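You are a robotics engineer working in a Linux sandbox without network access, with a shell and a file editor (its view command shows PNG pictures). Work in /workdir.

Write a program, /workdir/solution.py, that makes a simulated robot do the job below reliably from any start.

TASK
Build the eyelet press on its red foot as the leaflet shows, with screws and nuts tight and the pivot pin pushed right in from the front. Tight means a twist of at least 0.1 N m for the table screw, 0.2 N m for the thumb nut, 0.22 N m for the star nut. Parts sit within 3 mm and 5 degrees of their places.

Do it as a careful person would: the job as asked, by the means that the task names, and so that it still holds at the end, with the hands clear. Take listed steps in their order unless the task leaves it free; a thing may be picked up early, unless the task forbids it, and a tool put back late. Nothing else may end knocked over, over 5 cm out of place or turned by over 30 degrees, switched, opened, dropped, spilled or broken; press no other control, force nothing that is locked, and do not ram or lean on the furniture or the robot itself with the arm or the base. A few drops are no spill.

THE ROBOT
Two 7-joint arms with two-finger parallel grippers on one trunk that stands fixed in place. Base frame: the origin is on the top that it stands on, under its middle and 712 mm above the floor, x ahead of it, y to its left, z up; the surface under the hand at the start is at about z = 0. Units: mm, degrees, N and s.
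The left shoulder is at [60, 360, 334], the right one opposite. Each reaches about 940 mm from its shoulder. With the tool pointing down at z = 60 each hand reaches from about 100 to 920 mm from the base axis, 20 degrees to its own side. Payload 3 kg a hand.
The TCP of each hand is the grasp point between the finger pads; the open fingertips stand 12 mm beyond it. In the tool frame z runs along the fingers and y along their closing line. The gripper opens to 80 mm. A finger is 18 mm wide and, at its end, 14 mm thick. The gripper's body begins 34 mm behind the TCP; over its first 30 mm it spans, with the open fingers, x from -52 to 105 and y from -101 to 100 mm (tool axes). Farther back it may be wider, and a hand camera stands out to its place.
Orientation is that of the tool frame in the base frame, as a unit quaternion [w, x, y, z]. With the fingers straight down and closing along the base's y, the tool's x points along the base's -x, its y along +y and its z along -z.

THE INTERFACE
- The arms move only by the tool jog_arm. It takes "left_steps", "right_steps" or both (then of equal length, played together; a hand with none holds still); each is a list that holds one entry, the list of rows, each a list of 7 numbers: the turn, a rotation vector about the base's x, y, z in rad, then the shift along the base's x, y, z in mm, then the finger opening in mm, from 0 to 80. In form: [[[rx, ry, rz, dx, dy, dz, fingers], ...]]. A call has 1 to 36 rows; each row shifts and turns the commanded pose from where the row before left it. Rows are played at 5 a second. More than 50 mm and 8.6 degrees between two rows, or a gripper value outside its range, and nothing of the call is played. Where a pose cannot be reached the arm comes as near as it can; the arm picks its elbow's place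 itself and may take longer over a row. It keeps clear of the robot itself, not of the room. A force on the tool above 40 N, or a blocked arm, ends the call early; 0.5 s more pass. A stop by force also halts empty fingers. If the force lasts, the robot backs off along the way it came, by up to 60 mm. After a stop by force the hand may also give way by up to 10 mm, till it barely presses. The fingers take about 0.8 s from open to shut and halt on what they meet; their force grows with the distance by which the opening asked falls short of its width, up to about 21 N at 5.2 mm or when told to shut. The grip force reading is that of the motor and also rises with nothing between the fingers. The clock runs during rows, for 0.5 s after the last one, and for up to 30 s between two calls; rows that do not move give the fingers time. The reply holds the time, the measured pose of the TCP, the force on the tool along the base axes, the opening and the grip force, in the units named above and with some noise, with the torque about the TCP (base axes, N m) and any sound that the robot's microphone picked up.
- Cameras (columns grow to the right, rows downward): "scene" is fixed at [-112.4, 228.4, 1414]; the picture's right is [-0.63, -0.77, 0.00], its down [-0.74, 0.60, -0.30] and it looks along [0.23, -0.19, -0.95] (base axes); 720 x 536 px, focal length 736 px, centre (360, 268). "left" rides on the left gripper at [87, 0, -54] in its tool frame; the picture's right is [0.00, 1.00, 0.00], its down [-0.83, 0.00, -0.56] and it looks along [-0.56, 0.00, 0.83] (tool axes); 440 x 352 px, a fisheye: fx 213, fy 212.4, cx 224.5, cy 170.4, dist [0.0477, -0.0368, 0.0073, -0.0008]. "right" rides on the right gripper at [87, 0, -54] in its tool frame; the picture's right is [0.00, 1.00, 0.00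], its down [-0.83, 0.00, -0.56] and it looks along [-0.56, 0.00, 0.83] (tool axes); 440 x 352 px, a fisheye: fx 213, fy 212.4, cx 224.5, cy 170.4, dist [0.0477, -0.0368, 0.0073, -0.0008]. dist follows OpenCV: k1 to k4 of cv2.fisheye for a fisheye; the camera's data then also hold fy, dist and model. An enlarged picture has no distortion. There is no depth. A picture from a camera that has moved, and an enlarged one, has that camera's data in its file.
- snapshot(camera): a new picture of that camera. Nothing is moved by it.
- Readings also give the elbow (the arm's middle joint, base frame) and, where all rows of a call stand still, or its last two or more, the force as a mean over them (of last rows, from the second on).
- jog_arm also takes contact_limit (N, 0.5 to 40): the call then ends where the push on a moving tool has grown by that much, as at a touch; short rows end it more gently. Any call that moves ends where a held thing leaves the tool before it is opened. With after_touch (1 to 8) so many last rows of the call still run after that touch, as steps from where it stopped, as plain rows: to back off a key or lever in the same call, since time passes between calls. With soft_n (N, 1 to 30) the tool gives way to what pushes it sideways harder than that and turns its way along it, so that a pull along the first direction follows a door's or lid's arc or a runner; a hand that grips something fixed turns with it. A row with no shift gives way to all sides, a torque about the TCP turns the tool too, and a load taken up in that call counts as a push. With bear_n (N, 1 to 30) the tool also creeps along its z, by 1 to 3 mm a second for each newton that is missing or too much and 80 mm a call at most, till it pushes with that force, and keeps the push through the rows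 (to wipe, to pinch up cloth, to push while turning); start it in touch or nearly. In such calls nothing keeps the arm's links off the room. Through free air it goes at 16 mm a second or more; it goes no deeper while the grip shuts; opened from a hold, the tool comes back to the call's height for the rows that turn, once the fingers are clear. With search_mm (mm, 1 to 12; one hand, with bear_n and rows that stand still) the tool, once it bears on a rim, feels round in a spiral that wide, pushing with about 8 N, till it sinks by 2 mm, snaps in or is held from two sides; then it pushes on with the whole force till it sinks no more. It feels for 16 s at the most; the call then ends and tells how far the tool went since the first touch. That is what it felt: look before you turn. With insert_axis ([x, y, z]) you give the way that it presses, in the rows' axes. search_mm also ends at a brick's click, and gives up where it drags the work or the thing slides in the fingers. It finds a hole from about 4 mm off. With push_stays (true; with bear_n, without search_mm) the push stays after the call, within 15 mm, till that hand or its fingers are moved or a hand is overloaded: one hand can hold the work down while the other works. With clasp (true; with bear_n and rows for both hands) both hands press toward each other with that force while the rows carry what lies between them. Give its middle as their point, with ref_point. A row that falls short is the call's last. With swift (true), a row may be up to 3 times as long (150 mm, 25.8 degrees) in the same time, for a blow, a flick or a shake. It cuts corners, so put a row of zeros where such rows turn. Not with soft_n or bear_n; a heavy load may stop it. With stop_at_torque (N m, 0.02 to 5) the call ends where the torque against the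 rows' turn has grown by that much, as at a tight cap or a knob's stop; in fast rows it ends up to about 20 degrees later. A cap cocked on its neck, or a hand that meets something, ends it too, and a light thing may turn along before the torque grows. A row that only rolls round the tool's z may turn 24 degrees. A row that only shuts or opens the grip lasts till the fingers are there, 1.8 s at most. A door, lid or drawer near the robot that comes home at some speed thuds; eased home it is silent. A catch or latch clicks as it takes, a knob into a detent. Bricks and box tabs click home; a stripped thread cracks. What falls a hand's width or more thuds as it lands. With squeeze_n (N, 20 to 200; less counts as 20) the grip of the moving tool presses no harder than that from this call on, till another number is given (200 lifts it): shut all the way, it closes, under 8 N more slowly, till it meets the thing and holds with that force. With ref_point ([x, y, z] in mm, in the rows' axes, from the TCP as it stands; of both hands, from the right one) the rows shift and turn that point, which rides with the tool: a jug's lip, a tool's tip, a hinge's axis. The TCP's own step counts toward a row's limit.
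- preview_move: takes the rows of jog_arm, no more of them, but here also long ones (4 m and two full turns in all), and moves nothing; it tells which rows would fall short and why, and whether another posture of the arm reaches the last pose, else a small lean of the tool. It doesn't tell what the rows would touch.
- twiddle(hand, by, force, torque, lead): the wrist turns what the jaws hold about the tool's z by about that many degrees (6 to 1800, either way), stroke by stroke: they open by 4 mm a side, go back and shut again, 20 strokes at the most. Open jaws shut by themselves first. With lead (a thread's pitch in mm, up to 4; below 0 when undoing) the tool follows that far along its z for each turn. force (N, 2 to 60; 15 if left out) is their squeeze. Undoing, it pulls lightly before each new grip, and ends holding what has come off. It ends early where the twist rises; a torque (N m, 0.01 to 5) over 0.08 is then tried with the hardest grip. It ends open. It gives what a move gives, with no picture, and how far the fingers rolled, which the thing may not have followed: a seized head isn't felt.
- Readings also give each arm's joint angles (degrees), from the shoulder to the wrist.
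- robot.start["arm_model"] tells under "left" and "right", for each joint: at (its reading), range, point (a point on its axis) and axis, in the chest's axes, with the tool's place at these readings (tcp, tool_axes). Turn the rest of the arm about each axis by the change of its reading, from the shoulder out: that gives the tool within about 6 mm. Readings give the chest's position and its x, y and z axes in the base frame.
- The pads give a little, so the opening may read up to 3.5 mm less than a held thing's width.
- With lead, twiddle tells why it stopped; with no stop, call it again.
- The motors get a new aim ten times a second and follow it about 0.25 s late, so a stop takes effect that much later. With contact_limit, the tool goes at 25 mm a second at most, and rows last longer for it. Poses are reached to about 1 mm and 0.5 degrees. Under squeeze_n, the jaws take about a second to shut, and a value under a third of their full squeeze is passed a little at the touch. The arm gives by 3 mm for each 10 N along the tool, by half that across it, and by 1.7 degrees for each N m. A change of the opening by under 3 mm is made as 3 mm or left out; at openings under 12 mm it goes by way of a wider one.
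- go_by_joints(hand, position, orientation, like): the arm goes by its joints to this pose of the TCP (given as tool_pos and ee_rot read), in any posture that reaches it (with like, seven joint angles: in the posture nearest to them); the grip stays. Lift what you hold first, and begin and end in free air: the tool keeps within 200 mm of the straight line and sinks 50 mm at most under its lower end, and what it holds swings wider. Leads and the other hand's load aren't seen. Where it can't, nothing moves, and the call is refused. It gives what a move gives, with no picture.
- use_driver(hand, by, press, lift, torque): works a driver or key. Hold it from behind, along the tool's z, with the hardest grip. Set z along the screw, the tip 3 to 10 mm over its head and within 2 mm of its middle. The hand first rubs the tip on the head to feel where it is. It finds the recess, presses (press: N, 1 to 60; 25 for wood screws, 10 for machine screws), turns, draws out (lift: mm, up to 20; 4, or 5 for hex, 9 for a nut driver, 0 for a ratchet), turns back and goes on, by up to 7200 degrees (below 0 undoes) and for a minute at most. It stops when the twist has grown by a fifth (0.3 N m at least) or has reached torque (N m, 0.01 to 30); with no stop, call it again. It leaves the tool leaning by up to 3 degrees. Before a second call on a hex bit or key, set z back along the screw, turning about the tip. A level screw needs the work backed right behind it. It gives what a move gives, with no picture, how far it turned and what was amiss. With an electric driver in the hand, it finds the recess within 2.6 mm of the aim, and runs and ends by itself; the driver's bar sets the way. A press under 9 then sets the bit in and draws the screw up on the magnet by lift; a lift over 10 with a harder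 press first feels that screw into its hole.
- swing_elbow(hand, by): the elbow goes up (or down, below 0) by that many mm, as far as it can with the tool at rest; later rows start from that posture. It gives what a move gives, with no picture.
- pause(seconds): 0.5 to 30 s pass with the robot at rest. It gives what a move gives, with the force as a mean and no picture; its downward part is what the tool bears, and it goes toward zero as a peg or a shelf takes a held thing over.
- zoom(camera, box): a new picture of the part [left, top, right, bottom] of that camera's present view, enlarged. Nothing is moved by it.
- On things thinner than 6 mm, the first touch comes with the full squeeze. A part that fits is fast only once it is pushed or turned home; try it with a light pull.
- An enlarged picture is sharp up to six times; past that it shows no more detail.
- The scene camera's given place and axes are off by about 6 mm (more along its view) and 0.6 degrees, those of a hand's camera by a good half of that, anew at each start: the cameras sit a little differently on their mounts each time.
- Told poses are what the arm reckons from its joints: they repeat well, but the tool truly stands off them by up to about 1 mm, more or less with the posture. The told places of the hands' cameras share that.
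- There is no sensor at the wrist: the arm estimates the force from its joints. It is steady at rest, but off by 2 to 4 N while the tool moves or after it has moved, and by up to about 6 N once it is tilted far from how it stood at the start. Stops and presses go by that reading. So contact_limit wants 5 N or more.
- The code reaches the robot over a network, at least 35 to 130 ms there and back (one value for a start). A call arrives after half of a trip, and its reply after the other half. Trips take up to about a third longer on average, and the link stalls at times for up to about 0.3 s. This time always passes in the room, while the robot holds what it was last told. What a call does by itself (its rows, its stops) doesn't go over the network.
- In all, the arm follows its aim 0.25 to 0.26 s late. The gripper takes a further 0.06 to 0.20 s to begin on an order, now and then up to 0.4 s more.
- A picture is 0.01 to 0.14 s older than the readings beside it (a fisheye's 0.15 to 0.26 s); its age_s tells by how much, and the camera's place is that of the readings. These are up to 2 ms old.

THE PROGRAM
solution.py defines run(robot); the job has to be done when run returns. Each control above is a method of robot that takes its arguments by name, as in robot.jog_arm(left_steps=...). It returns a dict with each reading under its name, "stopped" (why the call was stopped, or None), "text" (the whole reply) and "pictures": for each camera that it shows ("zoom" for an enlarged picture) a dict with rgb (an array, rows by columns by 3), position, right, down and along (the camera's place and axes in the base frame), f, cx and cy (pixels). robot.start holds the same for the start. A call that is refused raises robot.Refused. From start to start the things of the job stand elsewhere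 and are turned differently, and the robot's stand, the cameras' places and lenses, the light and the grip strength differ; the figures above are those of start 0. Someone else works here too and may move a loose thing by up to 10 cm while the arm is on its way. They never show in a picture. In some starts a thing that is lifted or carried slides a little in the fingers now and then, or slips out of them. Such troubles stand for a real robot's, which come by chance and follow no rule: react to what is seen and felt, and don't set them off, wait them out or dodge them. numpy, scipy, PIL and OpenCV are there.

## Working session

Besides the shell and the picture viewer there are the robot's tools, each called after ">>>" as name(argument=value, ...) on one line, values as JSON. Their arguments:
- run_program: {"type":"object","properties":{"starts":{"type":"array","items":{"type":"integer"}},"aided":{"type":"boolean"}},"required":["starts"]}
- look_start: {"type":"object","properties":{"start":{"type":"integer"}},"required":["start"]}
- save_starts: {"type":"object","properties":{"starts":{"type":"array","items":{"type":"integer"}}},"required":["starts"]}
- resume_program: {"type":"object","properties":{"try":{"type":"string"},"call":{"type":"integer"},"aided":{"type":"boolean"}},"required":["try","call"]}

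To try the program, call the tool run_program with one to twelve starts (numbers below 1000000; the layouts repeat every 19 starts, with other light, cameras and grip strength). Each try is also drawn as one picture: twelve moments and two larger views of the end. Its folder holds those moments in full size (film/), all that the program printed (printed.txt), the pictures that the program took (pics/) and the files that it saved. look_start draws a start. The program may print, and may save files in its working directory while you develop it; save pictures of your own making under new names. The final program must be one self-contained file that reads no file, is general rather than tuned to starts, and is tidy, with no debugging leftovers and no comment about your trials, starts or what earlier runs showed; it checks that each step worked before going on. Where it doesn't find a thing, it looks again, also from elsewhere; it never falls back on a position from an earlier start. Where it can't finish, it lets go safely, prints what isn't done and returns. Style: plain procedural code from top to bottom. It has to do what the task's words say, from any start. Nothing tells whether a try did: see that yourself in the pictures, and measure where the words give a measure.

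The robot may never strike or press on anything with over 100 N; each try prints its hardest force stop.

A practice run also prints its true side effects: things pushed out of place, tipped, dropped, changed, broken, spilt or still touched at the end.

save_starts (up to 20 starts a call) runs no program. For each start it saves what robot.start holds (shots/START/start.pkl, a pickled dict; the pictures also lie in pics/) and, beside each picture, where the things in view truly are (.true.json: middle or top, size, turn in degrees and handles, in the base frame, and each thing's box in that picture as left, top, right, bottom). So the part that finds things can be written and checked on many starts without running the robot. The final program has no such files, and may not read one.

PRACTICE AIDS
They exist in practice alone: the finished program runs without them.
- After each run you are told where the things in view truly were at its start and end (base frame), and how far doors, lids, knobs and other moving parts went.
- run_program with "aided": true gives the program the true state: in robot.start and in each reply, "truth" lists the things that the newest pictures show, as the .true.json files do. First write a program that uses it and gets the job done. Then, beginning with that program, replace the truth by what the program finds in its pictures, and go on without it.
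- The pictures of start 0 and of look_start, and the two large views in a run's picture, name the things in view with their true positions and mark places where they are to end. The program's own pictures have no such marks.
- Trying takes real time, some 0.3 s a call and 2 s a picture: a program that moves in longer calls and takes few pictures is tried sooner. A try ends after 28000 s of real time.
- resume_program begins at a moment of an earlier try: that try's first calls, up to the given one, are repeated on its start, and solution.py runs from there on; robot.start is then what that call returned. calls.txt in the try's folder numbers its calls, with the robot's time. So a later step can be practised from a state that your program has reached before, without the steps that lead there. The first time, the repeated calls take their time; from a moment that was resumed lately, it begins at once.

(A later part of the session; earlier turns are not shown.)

>>> run_program(starts=[126,127,128,129,130,131])

```text
start 126: the program ran to its end; ended at 3555 s after 2686 calls; force stops 0; side effects: none; picture: runs/072_start126/film.png
truly, at the start (base frame, mm): press table middle [274.0, 81.0, 4.0], turned -4.0 degrees; eyelet anvil middle [302.0, -508.0, 17.0], turned 62.0 degrees; edge guide middle [281.0, 237.0, 9.0], turned -80.0 degrees; spacer tube middle [81.0, 209.0, 30.0], turned -149.0 degrees; press arm middle [379.0, 93.0, 39.0], turned 102.0 degrees; clamp collar middle [163.0, 113.0, 4.0], turned 30.0 degrees; return spring middle [260.0, 355.0, 13.0], turned 70.0 degrees; press ram middle [396.0, -417.0, 52.0], turned -90.0 degrees; press lever middle [449.0, -453.0, 11.0], turned -88.0 degrees; pivot pin middle [300.0,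 -414.0, 20.0], turned -90.0 degrees; table screw middle [396.0, -272.0, 19.0], turned -90.0 degrees; table screw middle [396.0, -315.0, 19.0], turned -90.0 degrees; thumb nut middle [201.0, -249.0, 8.0], turned 68.0 degrees; star nut middle [177.0, -354.0, 8.0], turned -103.0 degrees; leaflet middle [582.0, -174.0, 133.0], turned -93.0 degrees; desk fan vanes middle [414.0, 344.0, 265.0], turned to 0.0 degrees (shut 0.0, open 180.0)
truly, at the end (base frame, mm): press table middle [334.0, -35.0, 24.0], turned 90.0 degrees; eyelet anvil middle [334.0, -35.0, 25.0], turned -163.0 degrees; edge guide middle [335.0, -93.0, 29.0], turned -90.0 degrees; spacer tube middle [334.0, -152.0, 50.0], turned -91.0 degrees; press arm middle [334.0, -94.0, 119.0], turned -90.0 degrees; clamp collar middle [334.0, -153.0, 106.0], turned -25.0 degrees; return spring middle [335.0, -35.0, 115.0], turned -171.0 degrees; press ram middle [334.0, -35.0, 94.0], turned -45.0 degrees; press lever middle [335.0, -26.0, 145.0], turned -90.0 degrees; pivot pin middle [300.0, -414.0, 20.0], turned -90.0 degrees; table screw middle [334.0, -7.0, 21.0], turned -180.0 degrees; table screw middle [334.0, -63.0, 21.0], turned -66.0 degrees; thumb nut middle [334.0, -98.0, 38.0], turned 2.0 degrees; star nut middle [334.0, -152.0, 118.0], turned -96.0 degrees; desk fan vanes middle [414.0, 344.0, 265.0], turned to 0.0 degrees (shut 0.0, open 180.0)
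truly, parts that move: desk fan vanes turns from 0 (shut) to 180 (open) degrees: 0 at the start, 0 to 0 on the way, 0 at the end; desk fan speed dial turns from 0 (shut) to 120 (open) degrees: 0 at the start, 0 to 0 on the way, 0 at the end
table: the right hand was stopped: stopped in row 5 (right hand): the held thing left the tool; the commanded pose is now the measured one
table: the table is not to be found
thumb nut: tightened with 0.35 N m
star nut: tightened with 0.55 N m
pin: the right hand fell short
pin: the right hand fell short
pin: the right hand fell short
pin: the right hand fell short
pin: no way to take the pin
pin: the pin is not to be found
pin: the pin is not where it was
pin: the pin is not to be found
pin: the pin is not to be found
not done: mount pin
not done: straighten lever
END [22, 23]

start 127: the program ran to its end; ended at 2659 s after 1665 calls; force stops 0; side effects: none; picture: runs/072_start127/film.png
truly, at the start (base frame, mm): press table middle [275.0, 195.0, 4.0], turned 86.0 degrees; eyelet anvil middle [299.0, -301.0, 25.0], turned 172.0 degrees; edge guide middle [152.0, 68.0, 9.0], turned -148.0 degrees; spacer tube middle [269.0, 320.0, 30.0], turned 166.0 degrees; press arm middle [315.0, 82.0, 39.0], turned -21.0 degrees; clamp collar middle [455.0, 107.0, 4.0], turned -63.0 degrees; return spring middle [200.0, 274.0, 13.0], turned -36.0 degrees; press ram middle [419.0, -392.0, 52.0], turned -81.0 degrees; press lever middle [116.0, -65.0, 11.0], turned -95.0 degrees; pivot pin middle [324.0, -404.0, 20.0], turned -81.0 degrees; table screw middle [397.0, -248.0, 19.0], turned -81.0 degrees; table screw middle [404.0, -291.0, 19.0], turned -81.0 degrees; thumb nut middle [190.0, -249.0, 8.0],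 turned 88.0 degrees; star nut middle [214.0, -381.0, 8.0], turned -115.0 degrees; desk fan vanes middle [414.0, 344.0, 265.0], turned to 0.0 degrees (shut 0.0, open 180.0); desk fan plug middle [685.0, 130.0, 160.0], turned -90.0 degrees
truly, at the end (base frame, mm): press table middle [334.0, -35.0, 24.0], turned -90.0 degrees; eyelet anvil middle [334.0, -35.0, 25.0], turned 53.0 degrees; edge guide middle [334.0, -93.0, 29.0], turned -91.0 degrees; spacer tube middle [334.0, -152.0, 50.0], turned -90.0 degrees; press arm middle [335.0, -94.0, 119.0], turned -91.0 degrees; clamp collar middle [334.0, -153.0, 106.0], turned 98.0 degrees; return spring middle [336.0, -35.0, 115.0], turned 81.0 degrees; press ram middle [336.0, -35.0, 94.0], turned 43.0 degrees; press lever middle [334.0, -26.0, 145.0], turned -89.0 degrees; pivot pin middle [334.0, -85.0, 145.0], turned -91.0 degrees; table screw middle [334.0, -7.0, 21.0], turned -134.0 degrees; table screw middle [334.0, -63.0, 21.0], turned -143.0 degrees; thumb nut middle [334.0, -98.0, 38.0], turned 14.0 degrees; star nut middle [334.0, -152.0, 118.0], turned -24.0 degrees; desk fan vanes middle [414.0, 344.0, 265.0], turned to 0.0 degrees (shut 0.0, open 180.0)
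truly, parts that move: desk fan vanes turns from 0 (shut) to 180 (open) degrees: 0 at the start, 0 to 0 on the way, 0 at the end; desk fan speed dial turns from 0 (shut) to 120 (open) degrees: 0 at the start, 0 to 0 on the way, 0 at the end
anvil: the anvil is not where it was
thumb nut: tightened with 0.30 N m
star nut: tightened with 0.51 N m
END []

start 128: the program ran to its end; ended at 2710 s after 1711 calls; force stops 0; side effects: none; picture: runs/072_start128/film.png
truly, at the start (base frame, mm): press table middle [297.0, 180.0, 4.0], turned 108.0 degrees; eyelet anvil middle [276.0, -48.0, 17.0], turned -63.0 degrees; edge guide middle [112.0, 223.0, 9.0], turned -30.0 degrees; spacer tube middle [223.0, 169.0, 30.0], turned -73.0 degrees; press arm middle [407.0, 181.0, 39.0], turned 103.0 degrees; clamp collar middle [187.0, 334.0, 4.0], turned -51.0 degrees; return spring middle [257.0, 261.0, 13.0], turned -47.0 degrees; press ram middle [405.0, -305.0, 52.0], turned -95.0 degrees; press lever middle [489.0, -393.0, 11.0], turned 164.0 degrees; pivot pin middle [310.0, -295.0, 20.0], turned -95.0 degrees; table screw middle [417.0, -160.0, 19.0], turned -95.0 degrees; table screw middle [413.0, -203.0, 19.0], turned -95.0 degrees; thumb nut middle [155.0, -152.0, 8.0], turned -104.0 degrees; star nut middle [122.0, -215.0, 8.0], turned 18.0 degrees; leaflet middle [577.0, -67.0, 133.0], turned -88.0 degrees; desk fan plug middle [685.0, 230.0, 160.0], turned -90.0 degrees
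truly, at the end (base frame, mm): press table middle [334.0, 65.0, 24.0], turned 90.0 degrees; eyelet anvil middle [334.0, 65.0, 25.0], turned 58.0 degrees; edge guide middle [334.0, 7.0, 29.0], turned -90.0 degrees; spacer tube middle [334.0, -52.0, 50.0], turned -1.0 degrees; press arm middle [335.0, 6.0, 119.0], turned -91.0 degrees; clamp collar middle [334.0, -53.0, 106.0], turned -82.0 degrees; return spring middle [336.0, 65.0, 115.0], turned 71.0 degrees; press ram middle [336.0, 64.0, 94.0], turned -31.0 degrees; press lever middle [334.0, 74.0, 145.0], turned -89.0 degrees; pivot pin middle [334.0, 15.0, 145.0], turned -91.0 degrees; table screw middle [334.0, 93.0, 21.0], turned -144.0 degrees; table screw middle [334.0, 37.0, 21.0], turned 110.0 degrees; thumb nut middle [334.0, 2.0, 38.0], turned -93.0 degrees; star nut middle [334.0, -52.0, 118.0], turned -142.0 degrees; desk fan vanes middle [414.0, 444.0, 265.0], turned to 0.0 degrees (shut 0.0, open 180.0)
truly, parts that move: desk fan vanes turns from 0 (shut) to 180 (open) degrees: 0 at the start, 0 to 0 on the way, 0 at the end; desk fan speed dial turns from 0 (shut) to 120 (open) degrees: 0 at the start, 0 to 0 on the way, 0 at the end
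guide: the right hand was stopped: stopped in row 8 (right hand): the held thing left the tool; the commanded pose is now the measured one
thumb nut: tightened with 0.47 N m
star nut: tightened with 0.55 N m
END []

start 129: the program ran to its end; ended at 2377 s after 1441 calls; force stops 1, the hardest at 40 N; side effects: none; picture: runs/072_start129/film.png
truly, at the start (base frame, mm): press table middle [303.0, 131.0, 4.0], turned -94.0 degrees; eyelet anvil middle [501.0, -484.0, 17.0], turned 69.0 degrees; edge guide middle [169.0, 65.0, 9.0], turned -93.0 degrees; spacer tube middle [197.0, 176.0, 30.0], turned 172.0 degrees; press arm middle [422.0, 104.0, 39.0], turned -85.0 degrees; clamp collar middle [121.0, 234.0, 4.0], turned -21.0 degrees; return spring middle [228.0, 265.0, 13.0], turned 46.0 degrees; press ram middle [412.0, -396.0, 52.0], turned -87.0 degrees; press lever middle [285.0, -468.0, 11.0], turned 10.0 degrees; pivot pin middle [316.0, -399.0, 20.0], turned -87.0 degrees; table screw middle [404.0, -251.0, 19.0], turned -87.0 degrees; table screw middle [406.0, -294.0, 19.0], turned -87.0 degrees; thumb nut middle [222.0, -224.0, 8.0], turned -100.0 degrees; star nut middle [211.0, -287.0, 8.0], turned -83.0 degrees; desk fan plug middle [685.0, 130.0, 160.0], turned -90.0 degrees; desk fan vanes middle [414.0, 344.0, 265.0], turned to 0.0 degrees (shut 0.0, open 180.0)
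truly, at the end (base frame, mm): press table middle [334.0, -36.0, 24.0], turned 90.0 degrees; eyelet anvil middle [334.0, -35.0, 25.0], turned 113.0 degrees; edge guide middle [334.0, -94.0, 29.0], turned -90.0 degrees; spacer tube middle [334.0, -152.0, 50.0], turned 180.0 degrees; press arm middle [334.0, -94.0, 119.0], turned -90.0 degrees; clamp collar middle [334.0, -153.0, 106.0], turned 36.0 degrees; return spring middle [335.0, -35.0, 115.0], turned 163.0 degrees; press ram middle [334.0, -35.0, 94.0], turned -1.0 degrees; press lever middle [334.0, -26.0, 145.0], turned -90.0 degrees; pivot pin middle [334.0, -86.0, 145.0], turned -90.0 degrees; table screw middle [334.0, -7.0, 21.0], turned -142.0 degrees; table screw middle [334.0, -63.0, 21.0], turned -106.0 degrees; thumb nut middle [334.0, -98.0, 38.0], turned 154.0 degrees; star nut middle [334.0, -152.0, 118.0], turned 157.0 degrees; desk fan vanes middle [414.0, 344.0, 265.0], turned to 0.0 degrees (shut 0.0, open 180.0)
truly, parts that move: desk fan vanes turns from 0 (shut) to 180 (open) degrees: 0 at the start, 0 to 0 on the way, 0 at the end; desk fan speed dial turns from 0 (shut) to 120 (open) degrees: 0 at the start, 0 to 0 on the way, 0 at the end
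thumb nut: tightened with 0.31 N m
star nut: tightened with 0.55 N m
END []

start 130: the program ran to its end; ended at 2578 s after 1438 calls; force stops 0; side effects: none; picture: runs/072_start130/film.png
truly, at the start (base frame, mm): press table middle [323.0, 282.0, 4.0], turned 124.0 degrees; eyelet anvil middle [428.0, 77.0, 17.0], turned 112.0 degrees; edge guide middle [224.0, 393.0, 9.0], turned -141.0 degrees; spacer tube middle [239.0, 264.0, 30.0], turned 70.0 degrees; press arm middle [465.0, 346.0, 39.0], turned 13.0 degrees; clamp collar middle [83.0, 468.0, 4.0], turned -74.0 degrees; return spring middle [211.0, 324.0, 13.0], turned -15.0 degrees; press ram middle [412.0, -221.0, 52.0], turned -87.0 degrees; press lever middle [307.0, -88.0, 16.0], turned 121.0 degrees; pivot pin middle [316.0, -224.0, 20.0], turned -87.0 degrees; table screw middle [404.0, -76.0, 19.0], turned -87.0 degrees; table screw middle [406.0, -119.0, 19.0], turned -87.0 degrees; thumb nut middle [265.0, 11.0, 8.0], turned -84.0 degrees; star nut middle [159.0, -151.0, 8.0], turned -98.0 degrees; desk fan vanes middle [414.0, 543.0, 265.0], turned to 0.0 degrees (shut 0.0, open 180.0); leaflet middle [573.0, 9.0, 133.0], turned -85.0 degrees
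truly, at the end (base frame, mm): press table middle [335.0, 165.0, 24.0], turned -90.0 degrees; eyelet anvil middle [334.0, 165.0, 25.0], turned -113.0 degrees; edge guide middle [334.0, 106.0, 29.0], turned -90.0 degrees; spacer tube middle [334.0, 48.0, 50.0], turned -1.0 degrees; press arm middle [334.0, 106.0, 119.0], turned -90.0 degrees; clamp collar middle [334.0, 47.0, 106.0], turned 126.0 degrees; return spring middle [335.0, 164.0, 115.0], turned 120.0 degrees; press ram middle [335.0, 164.0, 94.0], turned 104.0 degrees; press lever middle [335.0, 174.0, 145.0], turned -90.0 degrees; pivot pin middle [334.0, 114.0, 145.0], turned -90.0 degrees; thumb nut middle [334.0, 102.0, 38.0], turned 154.0 degrees; star nut middle [334.0, 48.0, 118.0], turned -121.0 degrees; desk fan vanes middle [414.0, 543.0, 265.0], turned to 0.0 degrees (shut 0.0, open 180.0)
truly, parts that move: desk fan vanes turns from 0 (shut) to 180 (open) degrees: 0 at the start, 0 to 0 on the way, 0 at the end; desk fan speed dial turns from 0 (shut) to 120 (open) degrees: 0 at the start, 0 to 0 on the way, 0 at the end
thumb nut: tightened with 0.51 N m
star nut: tightened with 0.55 N m
END []

start 131: the program ran to its end; ended at 2173 s after 1783 calls; force stops 0; side effects: ep anvil does not stay where it was left; picture: runs/072_start131/film.png
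truly, at the start (base frame, mm): press table middle [241.0, -116.0, 4.0], turned -55.0 degrees; eyelet anvil middle [498.0, -593.0, 17.0], turned -86.0 degrees; edge guide middle [504.0, -76.0, 9.0], turned -111.0 degrees; spacer tube middle [268.0, 25.0, 30.0], turned 171.0 degrees; press arm middle [399.0, -79.0, 39.0], turned -90.0 degrees; clamp collar middle [81.0, -5.0, 4.0], turned -20.0 degrees; return spring middle [147.0, -3.0, 13.0], turned -71.0 degrees; press ram middle [413.0, -630.0, 52.0], turned -88.0 degrees; press lever middle [47.0, -617.0, 11.0], turned 46.0 degrees; pivot pin middle [317.0, -631.0, 20.0], turned -88.0 degrees; table screw middle [409.0, -485.0, 19.0], turned -88.0 degrees; table screw middle [410.0, -528.0, 19.0], turned -88.0 degrees; thumb nut middle [316.0, -424.0, 8.0], turned -76.0 degrees; star nut middle [160.0, -457.0, 8.0], turned -54.0 degrees; desk fan vanes middle [414.0, 144.0, 265.0], turned to 0.0 degrees (shut 0.0, open 180.0); desk fan plug middle [685.0, -70.0, 160.0], turned -90.0 degrees
truly, at the end (base frame, mm): press table middle [334.0, -235.0, 24.0], turned -90.0 degrees; eyelet anvil middle [282.0, -388.0, -34.0], turned -111.0 degrees; edge guide middle [504.0, -76.0, 9.0], turned -111.0 degrees; spacer tube middle [268.0, 25.0, 30.0], turned 171.0 degrees; press arm middle [399.0, -79.0, 39.0], turned -90.0 degrees; clamp collar middle [81.0, -5.0, 4.0], turned -20.0 degrees; return spring middle [147.0, -3.0, 13.0], turned -71.0 degrees; press ram middle [413.0, -630.0, 52.0], turned -88.0 degrees; press lever middle [47.0, -617.0, 11.0], turned 46.0 degrees; pivot pin middle [317.0, -631.0, 20.0], turned -88.0 degrees; table screw middle [334.0, -207.0, 21.0], turned -114.0 degrees; table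 screw middle [334.0, -263.0, 21.0], turned -150.0 degrees; thumb nut middle [316.0, -424.0, 8.0], turned -76.0 degrees; star nut middle [160.0, -457.0, 8.0], turned -54.0 degrees; desk fan vanes middle [414.0, 144.0, 265.0], turned to 0.0 degrees (shut 0.0, open 180.0)
truly, parts that move: desk fan vanes turns from 0 (shut) to 180 (open) degrees: 0 at the start, 0 to 0 on the way, 0 at the end; desk fan speed dial turns from 0 (shut) to 120 (open) degrees: 0 at the start, 0 to 0 on the way, 0 at the end
anvil: the anvil is not where it was
anvil: the right arm was stopped on its way
anvil: the left arm was stopped on its way
anvil: the anvil did not go home
anvil: the left hand was stopped: stopped in row 5 (left hand): the held thing left the tool; the commanded pose is now the measured one
anvil: the anvil is not to be found
anvil: the anvil is not to be found
anvil: the anvil is not to be found
anvil: the anvil is not to be found
not done: mount anvil
not done: mount guide
not done: mount thumb
not done: run down thumb
not done: mount tube
not done: clear ground arm
not done: mount arm
not done: mount spring
not done: mount collar
not done: mount ram
not done: mount star
not done: run down star
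not done: mount lever
not done: mount pin
not done: straighten lever
END [9, 10, 11, 12, 13, 14, 15, 16, 17, 18, 19, 20, 21, 22, 23]
```

```bash
cd /workdir && cat g.sh f.sh && grep -n -E "TROUBLE|REFUSED|leant" runs/072_start*/log.txt | cut -c1-260
```

```text
#!/bin/bash
# usage: g.sh RUN_startN fromcall tocall [width]  (compact log)
awk -v a=$2 -v b=$3 '{c=substr($1,2)+0} c>=a&&c<=b' /workdir/runs/$1/log.txt | sed -E 's/\[\[0 \([^]]*\)\]( \[[^]]*\])*\]/<goals>/; s/ +/ /g; s/\[ /[/g; s/ cpu [0-9]\.[0-9]$//; s/; the commanded pose.*//; s/the force on the tool changed by as much as was asked/contact/; s/<function [^>]*>//g; s/-0\.0?([] )])/0\1/g; s/ 0\.0?([] )])/ 0\1/g; s/<dict> //; s/\[\(0.0 0 0.0 \| 0 0.0 0\)\] //' | grep -vE "fit [a-z0-9]+ \[[0-9]+, [0-9]+, [0-9]+, [0-9]+|plan_move.*-> None|MARK trouble|refresh" | cut -c1-${4:-180}
#!/bin/bash
# usage: f.sh RUN_startN regex before after [width]
grep -n -B${3:-3} -A${4:-0} -m${M:-99} -E "$2" /workdir/runs/$1/log.txt | sed -E 's/\[\[0 \([^]]*\)\]( \[[^]]*\])*\]/<goals>/; s/ +/ /g; s/\[ /[/g; s/ cpu 0\.[0-9]$//; s/; the commanded pose.*//; s/the force on the tool changed by as much as was asked/contact/; s/<function [^>]*>//g; s/-0\.0?([] )])/0\1/g; s/ 0\.0?([] )])/ 0\1/g' | cut -c1-${5:-220}
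runs/072_start126/log.txt:51:[155 160s] TROUBLE mount table the right hand was stopped: stopped in row 5 (right hand): the held thing left the tool; the commanded pose is now the measured one
runs/072_start126/log.txt:77:[309 323s] TROUBLE mount table the table is not to be found
runs/072_start126/log.txt:691:[1704 2665s] TROUBLE mount pin the right hand fell short
runs/072_start126/log.txt:710:[1816 2772s] TROUBLE mount pin the right hand fell short
runs/072_start126/log.txt:729:[1920 2872s] TROUBLE mount pin the right hand fell short
runs/072_start126/log.txt:748:[2028 2965s] TROUBLE mount pin the right hand fell short
runs/072_start126/log.txt:763:[2129 3020s] TROUBLE mount pin no way to take the pin
runs/072_start126/log.txt:789:[2302 3223s] TROUBLE mount pin the pin is not to be found
runs/072_start126/log.txt:810:[2426 3327s] TROUBLE mount pin the pin is not where it was
runs/072_start126/log.txt:829:[2556 3437s] TROUBLE mount pin the pin is not to be found
runs/072_start126/log.txt:849:[2683 3549s] TROUBLE mount pin the pin is not to be found
runs/072_start127/log.txt:245:[635 924s] TROUBLE mount anvil the anvil is not where it was
runs/072_start128/log.txt:280:[804 1175s] TROUBLE mount guide the right hand was stopped: stopped in row 8 (right hand): the held thing left the tool; the commanded pose is now the measured one
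runs/072_start131/log.txt:252:[673 1084s] TROUBLE mount anvil the anvil is not where it was
runs/072_start131/log.txt:278:[784 1186s] TROUBLE mount anvil the right arm was stopped on its way
runs/072_start131/log.txt:324:[943 1387s] TROUBLE mount anvil the left arm was stopped on its way
runs/072_start131/log.txt:374:[1095 1548s] TROUBLE mount anvil the anvil did not go home
runs/072_start131/log.txt:399:[1206 1628s] TROUBLE mount anvil the left hand was stopped: stopped in row 5 (left hand): the held thing left the tool; the commanded pose is now the measured one
runs/072_start131/log.txt:421:[1349 1765s] TROUBLE mount anvil the anvil is not to be found
runs/072_start131/log.txt:447:[1501 1912s] TROUBLE mount anvil the anvil is not to be found
runs/072_start131/log.txt:469:[1639 2042s] TROUBLE mount anvil the anvil is not to be found
runs/072_start131/log.txt:491:[1781 2169s] TROUBLE mount anvil the anvil is not to be found
```

```bash
cd /workdir && wc -l dev/{head,geo,kin,mod,parts,fit,see,body,io,plan,find,change,survey,grasp,handle,drive,job}.py && cat dev/io.py dev/plan.py
```

```text
    25 dev/head.py
    47 dev/geo.py
    80 dev/kin.py
    89 dev/mod.py
    84 dev/parts.py
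   112 dev/fit.py
   137 dev/see.py
    59 dev/body.py
    54 dev/io.py
   235 dev/plan.py
   147 dev/find.py
    63 dev/change.py
   258 dev/survey.py
   258 dev/grasp.py
   334 dev/handle.py
   121 dev/drive.py
   348 dev/job.py
  2451 total
FLIP = np.diag([-1., 1, -1, 1])
STILL = [0.] * 6


def ask(control, **arguments):
    reply = getattr(state['robot'], control)(**arguments)
    state['reading'].update(reply)
    return reply


def read(hand, what):
    return np.array(state['reading'][f'{hand}_{what}'], float)


def tool(hand):
    pose = np.eye(4)
    pose[:3, :3] = Rotation.from_quat(np.roll(read(hand, 'ee_rot'), -1)).as_matrix()
    pose[:3, 3] = read(hand, 'tool_pos')
    return pose


def jog(hand, rows, **options):
    """Plays rows; those without an opening keep the last one. Gives the reason of a stop, if any."""
    full = []
    for row in rows:
        state['opening'][hand] = row[6] if len(row) > 6 else state['opening'][hand]
        full.append([float(value) for value in (*row[:6], state['opening'][hand])])
    for index in range(0, len(full), 36):
        stopped = ask('jog_arm', **{hand + '_steps': [full[index:index + 36]]}, **options)['stopped']
        if stopped:
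            return stopped
    return None


def glide(hand, target, step=25., rest=0, share=1., **options):
    """Moves the tool along a straight line, by the given share of the way."""
    change = share * difference(tool(hand), target)
    count = int(np.ceil(max(np.linalg.norm(change[3:]) / step, np.linalg.norm(change[:3]) / .12, 1)))
    return jog(hand, [change / count] * count + [STILL] * rest, **options)


def line_up(hand, target, within=.25, angle=.004):
    """Corrects the tool's pose in free air till it is at the target. The joints move in small jerks, so it asks less with each try."""
    for tries in range(12):
        miss, ease = difference(tool(hand), target), 1 + .13 * tries
        if np.linalg.norm(miss[3:] * [1, 1, .5]) < within * ease and np.linalg.norm(miss[:3]) < angle * ease:
            return
        if glide(hand, target, 4, 2, .6 if tries and np.linalg.norm(miss[3:]) < 1.5 else 1, contact_limit=8):
            raise Trouble('the hand met something while lining up')


def set_fingers(hand, opening):
    if opening != state['opening'][hand]:
        jog(hand, [[*STILL, opening]] * 3)
BACK_WALL, SIDE_WALL_FROM_FAN, LEAST_SIDE_ROOM = 695., 440., 590.
ARM_MARGIN = 25.
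# How much wider than a thing the fingers open.
PLAY = 12.


def kind(name):
    return name.rstrip('12')


def model_of(name):
    return MODELS[kind(name)]


def seat_of(name):
    base, seat, _ = SEATS[name]
    return state['things'][base] @ seat


def ball_of(name, pose):
    return ball_round(carry(pose, model_of(name)['skin']))


def without(things, *names):
    return {name: pose for name, pose in things.items() if name not in names}


def points_of(things):
    return np.concatenate([np.zeros((0, 3))] + [carry(pose, model_of(name)['skin']) for name, pose in things.items()])


def lowest(name, pose):
    return points_of({name: pose})[:, 2].min()


def grounded(name, pose):
    """The pose, shifted so that the thing rests on the top with its middle over the origin."""
    return frame(-np.r_[ball_of(name, pose)[:2], lowest(name, pose)]) @ pose


def level_at(point, things):
    """The height of the top at this place, or of the plate that lies there."""
    points = points_of({name: things[name] for name in ('tray', 'foot', 'table', 'arm') if name in things})
    return points[(np.linalg.norm((points - point)[:, :2], axis=1) < 4) & (points[:, 2] < 29), 2].max(initial=0).round(1)


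def thinned(points, gap):
    return points[np.unique(np.round(points / gap) @ [1, 1e3, 1e6], return_index=True)[1]]


def surroundings(things, others, floor=0.):
    """What an arm keeps clear of: things, walls, a level below it, the stand and the given balls of the other arm."""
    side = state['things']['fan'][1, 3] + SIDE_WALL_FROM_FAN if 'fan' in state['things'] else LEAST_SIDE_ROOM
    points = points_of(things)
    return dict(points=points, tree=cKDTree(np.r_[thinned(points, 6), [[0, 0, -1e3]]], leafsize=32), side=side,
                floor=floor, others=np.r_[STAND, BERTHS, others])


def other_arm(hand):
    return robot_balls(OTHER[hand], read(OTHER[hand], 'joint angles'), carried_balls(OTHER[hand]), ARM_MARGIN)


def ball_gaps(these, those):
    """Least gap between each row's balls and the others."""
    squares = (dot(these[..., :3], these[..., :3])[..., None] + dot(those[..., :3], those[..., :3])[..., None, :]
               - 2 * these[..., :3] @ np.swapaxes(those[..., :3], -1, -2))
    return (np.sqrt(np.maximum(squares, 0)) - these[..., 3:] - those[..., None, :, 3]).min((-1, -2))


def room_gaps(balls, around):
    x, y, z, radius = np.moveaxis(balls, -1, 0)
    nearest = around['tree'].query(balls[..., :3], distance_upper_bound=105)[0]
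    return (np.min([nearest, BACK_WALL - x, around['side'] - y, z - around['floor']], axis=0) - radius).min(-1)


def clearance(hand, joints, around, carried=None):
    """The free space round the arm in each posture; the hand and its load count if their balls are given."""
    poses, links = arm_balls(hand, joints)
    grip = carry_balls(poses, hand_balls(60) if carried is None else carried)
    outer = np.concatenate([links[:, 7:], grip], 1)
    counted = links[:, 7:] if carried is None else outer
    return np.min([room_gaps(counted, around), ball_gaps(counted, around['others']),
                   ball_gaps(outer[:, 9:], links[:, :6]), np.full(len(poses), 40)], axis=0)


def load_balls(name, hold):
    points = thinned(carry(hold, model_of(name)['skin']), 12)
    return np.c_[points, np.full(len(points), 8)]


def carried_balls(hand):
    balls = hand_balls(float(read(hand, 'width')))
    return np.r_[balls, load_balls(*state['held'][hand])] if hand in state['held'] else balls


def box_gap(pose, opening, points, radii=0.):
    """The free space between the hand and points or balls, up to 15."""
    local, radii, gap = (points - pose[:3, 3]) @ pose[:3, :3], radii + np.zeros(len(points)), 15.
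    near = (np.abs(local - [25, 0, -70]) - radii[:, None] < [100, 120, 105]).all(1)
    local, radii = local[near], radii[near]
    local[:, 1] = np.abs(local[:, 1])
    for low, high in hand_boxes(opening) if len(local) else ():
        outside = np.maximum(np.maximum(low - local, local - high), 0)
        gap = min(gap, (np.sqrt(dot(outside, outside)) - radii).min())
    return gap


def hand_heights(pose, opening):
    """The height of each of the hand's boxes over the top."""
    return pose[2, 3] + (hand_boxes(opening) * [pose[2, 0], -abs(pose[2, 1]), pose[2, 2]]).min(1).sum(1)


def hand_gap(pose, opening, balls):
    """The free space between the hand and the balls or the top; what lies under the fingertips doesn't count."""
    heights = hand_heights(pose, opening)
    if heights.min() < .5:
        return 0.
    balls = balls[balls[:, 2] + balls[:, 3] > min(heights[0] - .5, heights[1:].min() - 6)]
    return min(heights[3:].min(), box_gap(pose, opening, balls[:, :3], balls[:, 3]))


def hands_gap(*grips):
    """The free space between two hands, each given by its pose and its width, while either comes or goes open."""
    gap = 15.
    for ((pose, width), (other, wide)), back in product((grips, grips[::-1]), (0, 20, 50)):
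        gap = gap and min(gap, box_gap(pose @ frame((0, 0, -back)), width + PLAY, carry(other, hand_points(wide))))
    return gap


def awkwardness(hand, joints):
    level = np.abs(forward(hand, joints)[1]['axis4'][:, 2])
    cramped, bent_back = np.maximum(0, [22 - joint_room(joints), 15 - joints[:, 5]])
    return 12 * level ** 2 + (joints[:, 2] / 60) ** 2 + (cramped / 6) ** 2 + (bent_back / 7) ** 2


def posture_for(hand, poses, around, carried=None, near=None):
    """The cost and the joint angles (at the first pose) of the best posture that follows the poses freely."""
    chain = inverse(hand, poses[0])
    if not len(chain):
        return np.inf, None
    cost = awkwardness(hand, chain) + (0 if near is None else np.abs(chain - near).max(1) / 60)
    keep = np.argsort(cost)[:24:2]
    starts = chain = chain[keep]
    cost, gap = cost[keep], clearance(hand, starts, around, carried)
    worst = np.zeros(len(starts))
    for pose in poses[1:]:
        options = inverse(hand, pose)
        if not len(options):
            return np.inf, None
        jumps = np.linalg.norm(chain[:, None] - options, axis=2)
        chain = options[jumps.argmin(1)]
        worst = np.maximum(worst, awkwardness(hand, chain) + np.maximum(0, jumps.min(1) - 50) / 5)
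        gap = np.minimum(gap, clearance(hand, chain, around))
    cost = np.where(gap > 2, cost + worst + ((40 - gap) / 12) ** 2 + 4 * np.maximum(0, 12 - gap), np.inf)
    return cost.min(), starts[cost.argmin()]


def waypoints(hand, start, goal, around, detour):
    """Sets of postures to go by: none, then ones ever wider round the straight way, and at last those that the arm came by."""
    if not detour:
        yield []
    for spread in (10, 20, 35, 50):
        extra = start + state['chance'].uniform(-.1, 1.1, (8 * spread, 1)).clip(0, 1) * (goal - start)
        extra = extra + spread * (state['chance'].normal(size=extra.shape) * [1, .6, .6, .8, .6, .8, 1] - [0, .5, 0, .3, 0, 0, 0])
        extra = extra[joint_room(extra) > 6]
        if len(extra):
            yield extra[clearance(hand, extra, around, carried_balls(hand)) > 32]
    yield state['passed'][hand][-12:]


def route(hand, goal, around, detour):
    """Postures from the present one to the goal with free straight ways between them."""
    start, carried = read(hand, 'joint angles'), carried_balls(hand)
    ends = clearance(hand, np.array([start, goal]), around, carried)
    for extra in waypoints(hand, start, goal, around, detour):
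        nodes = np.array([start, goal, *extra])
        lengths = np.linalg.norm((nodes[:, None] - nodes) * [1, 1, 1, 1, .5, .5, .3], axis=2) + 15
        lengths[:2, :2] *= not detour
        free = set()
        for _ in range(120):
            before = dijkstra(lengths, indices=1, return_predecessors=True)[1]
            if before[0] < 0:
                break
            order = [0]
            while order[-1] != 1:
                order.append(before[order[-1]])
            for a, b in zip(order, order[1:]):
                if (a, b) not in free:
                    way = between(nodes[a], nodes[b], 4)
                    need = np.min([np.full(len(way), 22), *[gap - 3 + .3 * np.linalg.norm(way - end, axis=1)
                                                           for gap, end in zip(ends, (start, goal))]], axis=0)
                    if (clearance(hand, way, around, carried) < need).any():
                        lengths[a, b] = lengths[b, a] = 0
                        break
                    free.add((a, b))
            else:
                return nodes[order[1:]]
    raise Blocked(f'no free way for the {hand} arm')


def go_by_joints(hand, posture):
    pose = forward(hand, posture)[0][0]
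    stopped = ask('go_by_joints', hand=hand, position=pose[:3, 3].tolist(), like=posture.tolist(),
                  orientation=np.roll(Rotation.from_matrix(pose[:3, :3]).as_quat(), 1).tolist())['stopped']
    if stopped or not alike(tool(hand), pose, 15, 6):
        raise Blocked(f'the {hand} arm was stopped on its way')


def travel(hand, goal, floor=100.):
    """Takes the arm through free air to a posture. Where the robot refuses a stretch, it tries other ways, and then rows."""
    state['plans'].pop(hand, None)
    floor = min(floor, (carry_balls(tool(hand)[None], carried_balls(hand))[0] @ [0, 0, 1, -1]).min() - 12)
    around = surroundings(state['things'], other_arm(hand), floor)
    for refusals in range(10):
        try:
            for stop in route(hand, goal, around, refusals > 0):
                start = read(hand, 'joint angles')
                state['passed'][hand].append(start)
                count = int(np.ceil(((np.abs(stop - start) - 1) / [45, 45, 50, 50, 70, 70, 150]).max()))
                for posture in np.linspace(start, stop, count + 1)[1:]:
                    go_by_joints(hand, posture)
            return
        except state['robot'].Refused:
            if refusals == 2:
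                careful(hand, raised(tool(hand), 30), 2)
            for pose in forward(hand, between(read(hand, 'joint angles'), posture, 25)[1:])[0] if refusals > 3 else ():
                careful(hand, pose, 2)
    raise Blocked(f'the robot finds no way for the {hand} arm')


def rests(hand):
    """Postures in which an arm waits, high and folded."""
    around = surroundings(state['things'], np.zeros((0, 4)))
    options = np.array([[-turn, -30, 0, 115, 0, 95, 0] for turn in (45, 80, 0, -30)], float)
    return options[clearance(hand, options, around, hand_balls(80)) > 30]
```

```bash
cd /workdir && cat dev/handle.py
```

```text
BACKED_OFF = frame((0, 0, -90))


def confirm(name, views, spread=(3, .2, .01, 2)):
    """Sets a thing's pose by the views if they bear it out. Gives None if it isn't in sight."""
    if not views:
        return None
    pose, score, sight = settle(name, state['things'][name], views, spread)
    if score > .25 and sight > .1:
        state['things'][name] = pose
        return True
    return False if sight > .3 else None


def seen_shift(hand, base, point):
    """How the hand's camera sees a standing thing shifted from its noted pose, near a point on it."""
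    pose = state['things'][base]
    return settle(base, pose, pictures(hand, point, 50) + regard(hand, base, pose), (1, .1, .01, .3))[0] @ inv(pose)


def go_to_top(plan):
    hand, other = plan['hand'], OTHER[plan['hand']]
    state['tried'] = hand, plan['place'] @ plan['grip']
    if np.abs(plan['wait'] - read(other, 'joint angles')).max() > 10:
        try:
            travel(other, plan['wait'])
        except Trouble:
            park(hand)
            travel(other, plan['wait'])
    travel(hand, plan['joints'])
    state['plans'][hand] = plan
    careful(hand, plan['top'], 2)


def careful(hand, target, rest=0, limit=10):
    """Moves the tool along a straight line on which it should meet nothing."""
    for _ in range(2):
        stopped = glide(hand, target, 5, rest, contact_limit=limit)
        if stopped:
            raise Blocked(f'the {hand} hand was stopped: {stopped}')
        if alike(tool(hand), target, 4, 3):
            return
    raise Blocked(f'the {hand} hand fell short')


def go_in(plan, bend):
    for pose in [*plan['corners'], bend]:
        careful(plan['hand'], pose, 2)


def go_out(plan):
    for pose in [*plan['corners'], plan['top']]:
        careful(plan['hand'], pose, 2, 15)


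def advance(hand, way, distance, limit=7, step=2):
    """Moves the tool along a direction till it touches, by that distance at the most."""
    count = int(np.ceil(max(distance, 1) / step))
    return jog(hand, [[0, 0, 0, *way * distance / count]] * count + [STILL], contact_limit=limit)


def holder(name):
    return next((hand for hand, (held, _) in state['held'].items() if held == name), None)


def fit_hold(hand, views, spread):
    """How the thing sits in the fingers, as the views show it, and the score. The spread's z is the way down."""
    name, hold = state['held'][hand]
    pose = tool(hand)
    plumb = pose @ frame(tilt=np.degrees(np.arctan2(-pose[2, 0], -pose[2, 2])))
    seen, score, sight = settle(name, pose @ hold, views, spread, about=plumb)
    return inv(pose) @ seen, score * (sight > .15)


def see_hold(hand, views, spread=(1, .4, .1, .3, .5, .5)):
    state['held'][hand] = state['held'][hand][0], fit_hold(hand, views, spread)[0]


def slipped_out(hand):
    return hand in state['held'] and abs(read(hand, 'width') - state['width'][hand]) > 5


def check_hold(hand, more=(), pressed=False):
    """Makes sure that the thing is still held, and sees whether it has slid; it hardly slides up unless it was pressed on something."""
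    name, hold = state['held'][hand]
    if slipped_out(hand):
        raise Trouble(f'the {name} has left the fingers')
    views = regard(hand, name, tool(hand) @ hold) + list(more)
    slid, score = fit_hold(hand, views, (.7, .3, 6, .3, 2.5, .3))
    risen = tool(hand)[2, :3] @ (slid @ inv(hold))[:3, 3] > 2
    lead = .18 if risen and not pressed else .06 if alike(slid, hold, 3, 181) else .03
    if not alike(slid, hold, 1.2, 2) and score > fit_hold(hand, views, (.5, .3, .2, .3, .5, .3))[1] + lead:
        log('SLID', name, pp(slid @ inv(hold)))
        state['held'][hand] = name, slid
    return views


def meeting(name, grips):
    """A pose in the air at which both hands can have these grips on the thing, and their postures just before it."""
    around, (left, right), options = surroundings(state['things'], np.zeros((0, 4)), 100.), map(grips.get, HANDS), []
    across, squared = unit((right - left)[:3, 2]), np.eye(4)
    ahead = unit(np.cross(across, .01 * left[:3, 0] - (left + right)[:3, 2]))
    squared[:3, :3] = ahead, across, np.cross(ahead, across)
    for y, tilt, z, x, yaw, roll in product((0, -120, 120), (0, 40, -40, 90, -90), (330, 420, 250), (400, 330, 260), (0, 25, -25), (0, 20, -20)):
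        pose = frame((x, y, z), yaw, 0, roll) @ frame(tilt=tilt) @ squared @ frame((left + right)[:3, 3] / -2)
        ways = {hand: pose @ grip @ np.array([BACKED_OFF, LEVEL]) for hand, grip in grips.items()}
        balls = {hand: np.concatenate(carry_balls(way, np.r_[hand_balls(60), [[0, 0, -200, 70]]])) for hand, way in ways.items()}
        every = np.concatenate([load_balls(name, pose), *balls.values()])
        if min(room_gaps(every, around), ball_gaps(every, STAND)) > 30:
            costs, postures = zip(*[posture_for(hand, ways[hand], dict(around, others=np.r_[around['others'], balls[OTHER[hand]]]))
                                    for hand in HANDS])
            options.append((sum(costs), pose, dict(zip(HANDS, postures))))
            if min(map(first, options)) < len(options) / 6:
                break
    cost, pose, postures = min(options, key=first, default=(np.inf, None, None))
    if cost == np.inf:
        raise Trouble(f'no room to pass the {name} from hand to hand')
    log('meeting', cost, len(options), *postures.values())
    return pose, postures


def hand_over(giver, grip, width):
    """Passes the held thing to the other hand, which takes it with the given grip."""
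    taker, name, own = OTHER[giver], state['held'][giver][0], inv(state['held'][giver][1])
    pose, postures = meeting(name, {giver: own, taker: grip})
    set_fingers(taker, width + PLAY)
    park(taker)
    for hand in (giver, taker):
        travel(hand, postures[hand])
    careful(giver, pose @ own, 2)
    see_hold(giver, check_hold(giver, regard(taker, name, pose)), (1.5, .5, 1.5, 1, 2, 1))
    target = tool(giver) @ state['held'][giver][1] @ grip
    try:
        careful(taker, target @ frame((0, 0, -40)))
        line_up(taker, target @ frame((0, 0, -40)), .5)
        careful(taker, target, 2)
        set_fingers(taker, 0)
        if abs(read(taker, 'width') + 1 - width) > 5:
            raise Trouble(f'the second hand missed the {name}')
    except Trouble:
        set_fingers(taker, width + PLAY)
        careful(taker, target @ BACKED_OFF, 2)
        raise
    state['held'][taker], state['width'][taker] = (name, inv(grip)), float(read(taker, 'width'))
    del state['held'][giver]
    set_fingers(giver, state['width'][giver] + 1 + PLAY)
    careful(giver, tool(giver) @ BACKED_OFF, 2, 15)
    see_hold(taker, check_hold(taker, regard(giver, name, pose)), (1, .5, 1, 1, 2, 1))
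    park(giver)


def come_over(name, plan):
    """Takes the hand to just above the thing, looking at it on the way; gives how far it is from where it was noted."""
    hand, before = plan['hand'], state['things'][name]
    go_to_top(plan)
    views = regard(hand, name, before)
    verdicts = [confirm(name, views)]
    if False not in verdicts:
        go_in(plan, state['things'][name] @ inv(before) @ plan['bend'])
        close = regard(hand, name, state['things'][name])
        verdicts.append(confirm(name, close))
    if False in verdicts or True not in verdicts:
        doubt(name)
        raise Trouble(f'the {name} is not where it was')
    if name in LYING:
        confirm(name, views + close, (1.5, 2, 1, 1))
    shift = state['things'][name] @ inv(before)
    line_up(hand, shift @ plan['bend'], .6)
    return shift


def take(name, plan):
    """Picks the thing up and lifts it to where the arm can travel."""
    hand = plan['hand']
    set_fingers(hand, plan['width'] + PLAY)
    shift = come_over(name, plan)
    target = shift @ plan['place'] @ plan['grip']
    advance(hand, -UP, tool(hand)[2, 3] - target[2, 3])
    if not alike(tool(hand), target, 2.5, 2):
        doubt(name)
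        raise Blocked(f'the fingers met something at the {name}')
    set_fingers(hand, 0)
    if read(hand, 'width') < 2.5 or abs(read(hand, 'width') + 1 - plan['width']) > 3.5 and not plan['anyhow']:
        set_fingers(hand, plan['width'] + PLAY)
        doubt(name)
        raise Blocked(f'the fingers missed the {name}')
    off = inv(tool(hand)) @ target
    state['held'][hand] = name, frame(off[:3, 3] * [1, 0, 1], tilt=np.degrees(off[0, 2])) @ inv(plan['grip'])
    state['width'][hand] = float(read(hand, 'width'))
    state['homes'].setdefault(name, state['things'][name])
    forget(name)
    see_hold(hand, regard(hand, name, all_things()[name]))
    careful(hand, shift @ plan['bend'], limit=25)
    go_out(plan)
    if 'then' in plan:
        hand_over(hand, *plan['then'])


def bring(hand, goals, moves=(LEVEL,), rise=25.):
    """Carries the held thing to the given height over one of the goals; gives the plan."""
    name, hold = state['held'][hand]
    plan = reach(hand, name, goals, inv(hold), state['width'][hand], scenes_for(hand, state['things']), moves, rise, spare=2)
    if not plan:
        raise NoWay(f'no way to set the {name} down as it is held')
    go_to_top(plan)
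    check_hold(hand)
    go_in(plan, plan['bend'] @ hold @ inv(state['held'][hand][1]))
    return plan


def let_go(hand):
    name, hold = state['held'].pop(hand)
    state['things'][name] = tool(hand) @ hold
    set_fingers(hand, min(80., state['width'][hand] + 1 + PLAY))


def withdraw(plan, name):
    """Takes the open hand away and gives its pictures of the thing from the way."""
    hand = plan['hand']
    careful(hand, raised(tool(hand), plan['bend'][2, 3] - tool(hand)[2, 3]), 2, 15)
    views = regard(hand, name, state['things'][name])
    go_out(plan)
    return views + regard(hand, name, state['things'][name])


def set_down(hand, goals):
    """Stands the held thing on the top, at one of the goals."""
    plan, name = bring(hand, goals), state['held'][hand][0]
    advance(hand, -UP, (tool(hand) @ state['held'][hand][1] - plan['place'])[2, 3] + 3, 6)
    let_go(hand)
    state['things'][name][2, 3] = plan['place'][2, 3]
    if confirm(name, withdraw(plan, name), (3, .2, .01, 7)) is False:
        forget(name)
        raise Trouble(f'the {name} did not stay where it was put')


def in_holder(name):
    """Whether the part still sits in its own holder in the tray."""
    return name in TRAY_PLACES and name not in state['trail']


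def plan_aside(name, things, limit, serves=bool):
    """A way to lift the thing to a free place that serves, or None. One that has been lost may also be moved just as it lies."""
    for anyhow in () if in_holder(name) else (False, True)[:1 + (name in state['trail'])]:
        goals = free_places(name, things, anyhow)
        for _ in range(5):
            plan = plan_move(name, things, goals, limit=limit, anyhow=anyhow)
            if not plan:
                break
            if serves({**things, name: plan['goal']}):
                return plan
            goals = [row for row in goals if not any(alike(row[1], pose, 1, 1) for _, pose in equals(name, plan['goal']))] or goals
    return None


def put_aside(hand, wanted=()):
    """Sets the held thing down where it is wanted or else at any free place, upright if it can be."""
    name = state['held'][hand][0]
    set_down(hand, [*wanted, *[(cost + 30 + 15 * lying, place) for lying in (False, True)
                               for cost, place in free_places(name, state['things'], lying)]])


def look_again(name):
    search(name, [])
    if name not in state['things']:
        raise Trouble(f'the {name} is not where it was left')


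def set_aside(name, limit, serves=bool):
    """Gets the thing to where there is more room, if that can be done within the limit of cost."""
    plan = plan_aside(name, state['things'], limit, serves)
    if plan:
        take(name, plan)
        put_aside(holder(name), [(0, plan['goal'])])
        if plan['anyhow']:
            forget(name)
            look_again(name)
    return bool(plan)


def push_aside(name, limit):
    """Pushes a thing that has been lost away from what it lies against, if that can be done within the limit of cost."""
    plan = name in state['trail'] and plan_push(name, state['things'], limit)
    if plan:
        hand, way = plan['hand'], plan['way']
        set_fingers(hand, 0)
        start = come_over(name, plan) @ plan['place'] @ plan['grip']
        careful(hand, start, 2, 7)
        advance(hand, way, plan['length'] + 5, 9)
        state['things'][name] = frame(way * max(0, (tool(hand) - start)[:3, 3] @ way - 5)) @ state['things'][name]
        forget(name)
        careful(hand, start, 2, 15)
        careful(hand, plan['bend'], 2, 15)
        go_out(plan)
        set_fingers(hand, 60.)
        look_again(name)
    return bool(plan)


def make_room(name, goals, limit, serves):
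    """Sets aside a part that keeps the hands from this thing or from its goal, if there is one."""
    things = state['things']
    own = cKDTree(np.concatenate([points_of({name: pose}) for _, pose in [(0, things[name]), *goals[:1]]]))
    near = {other: own.query(points_of({other: pose}))[0].min() for other, pose in without(things, name, *state['placed']).items()
            if other in SEATS and not in_holder(other)}
    for count in (1, 2):
        for one, *more in combinations(sorted((other for other in near if near[other] < 120), key=near.get)[:4], count):
            def freed(layout):
                return serves(without(layout, *more))
            if freed(without(things, one)) and set_aside(one, limit, freed):
                return True
    return False


def fetch(name, goals, moves=(LEVEL,), rise=25., suits=None):
    """Takes the thing so that it can be set down at one of the goals; gives the hand. Easy ways come first."""
    if name not in state['things']:
        raise Trouble(f'the {name} is not to be found')
    for limit in (36, 55, 100):
        def plan_for(things):
            return plan_move(name, things, goals, moves, rise, suits, limit)

        def any_plan_for(things):
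            return plan_for(things) or plan_aside(name, things, limit, plan_for)
        for _ in range(4):
            plan = plan_for(state['things'])
            if plan:
                take(name, plan)
                return holder(name)
            if not (set_aside(name, limit, plan_for)
                    or limit > 36 and (push_aside(name, limit) or make_room(name, goals, limit, any_plan_for))):
                break
    doubt(name)
    raise Trouble(f'no way to take the {name}')
```

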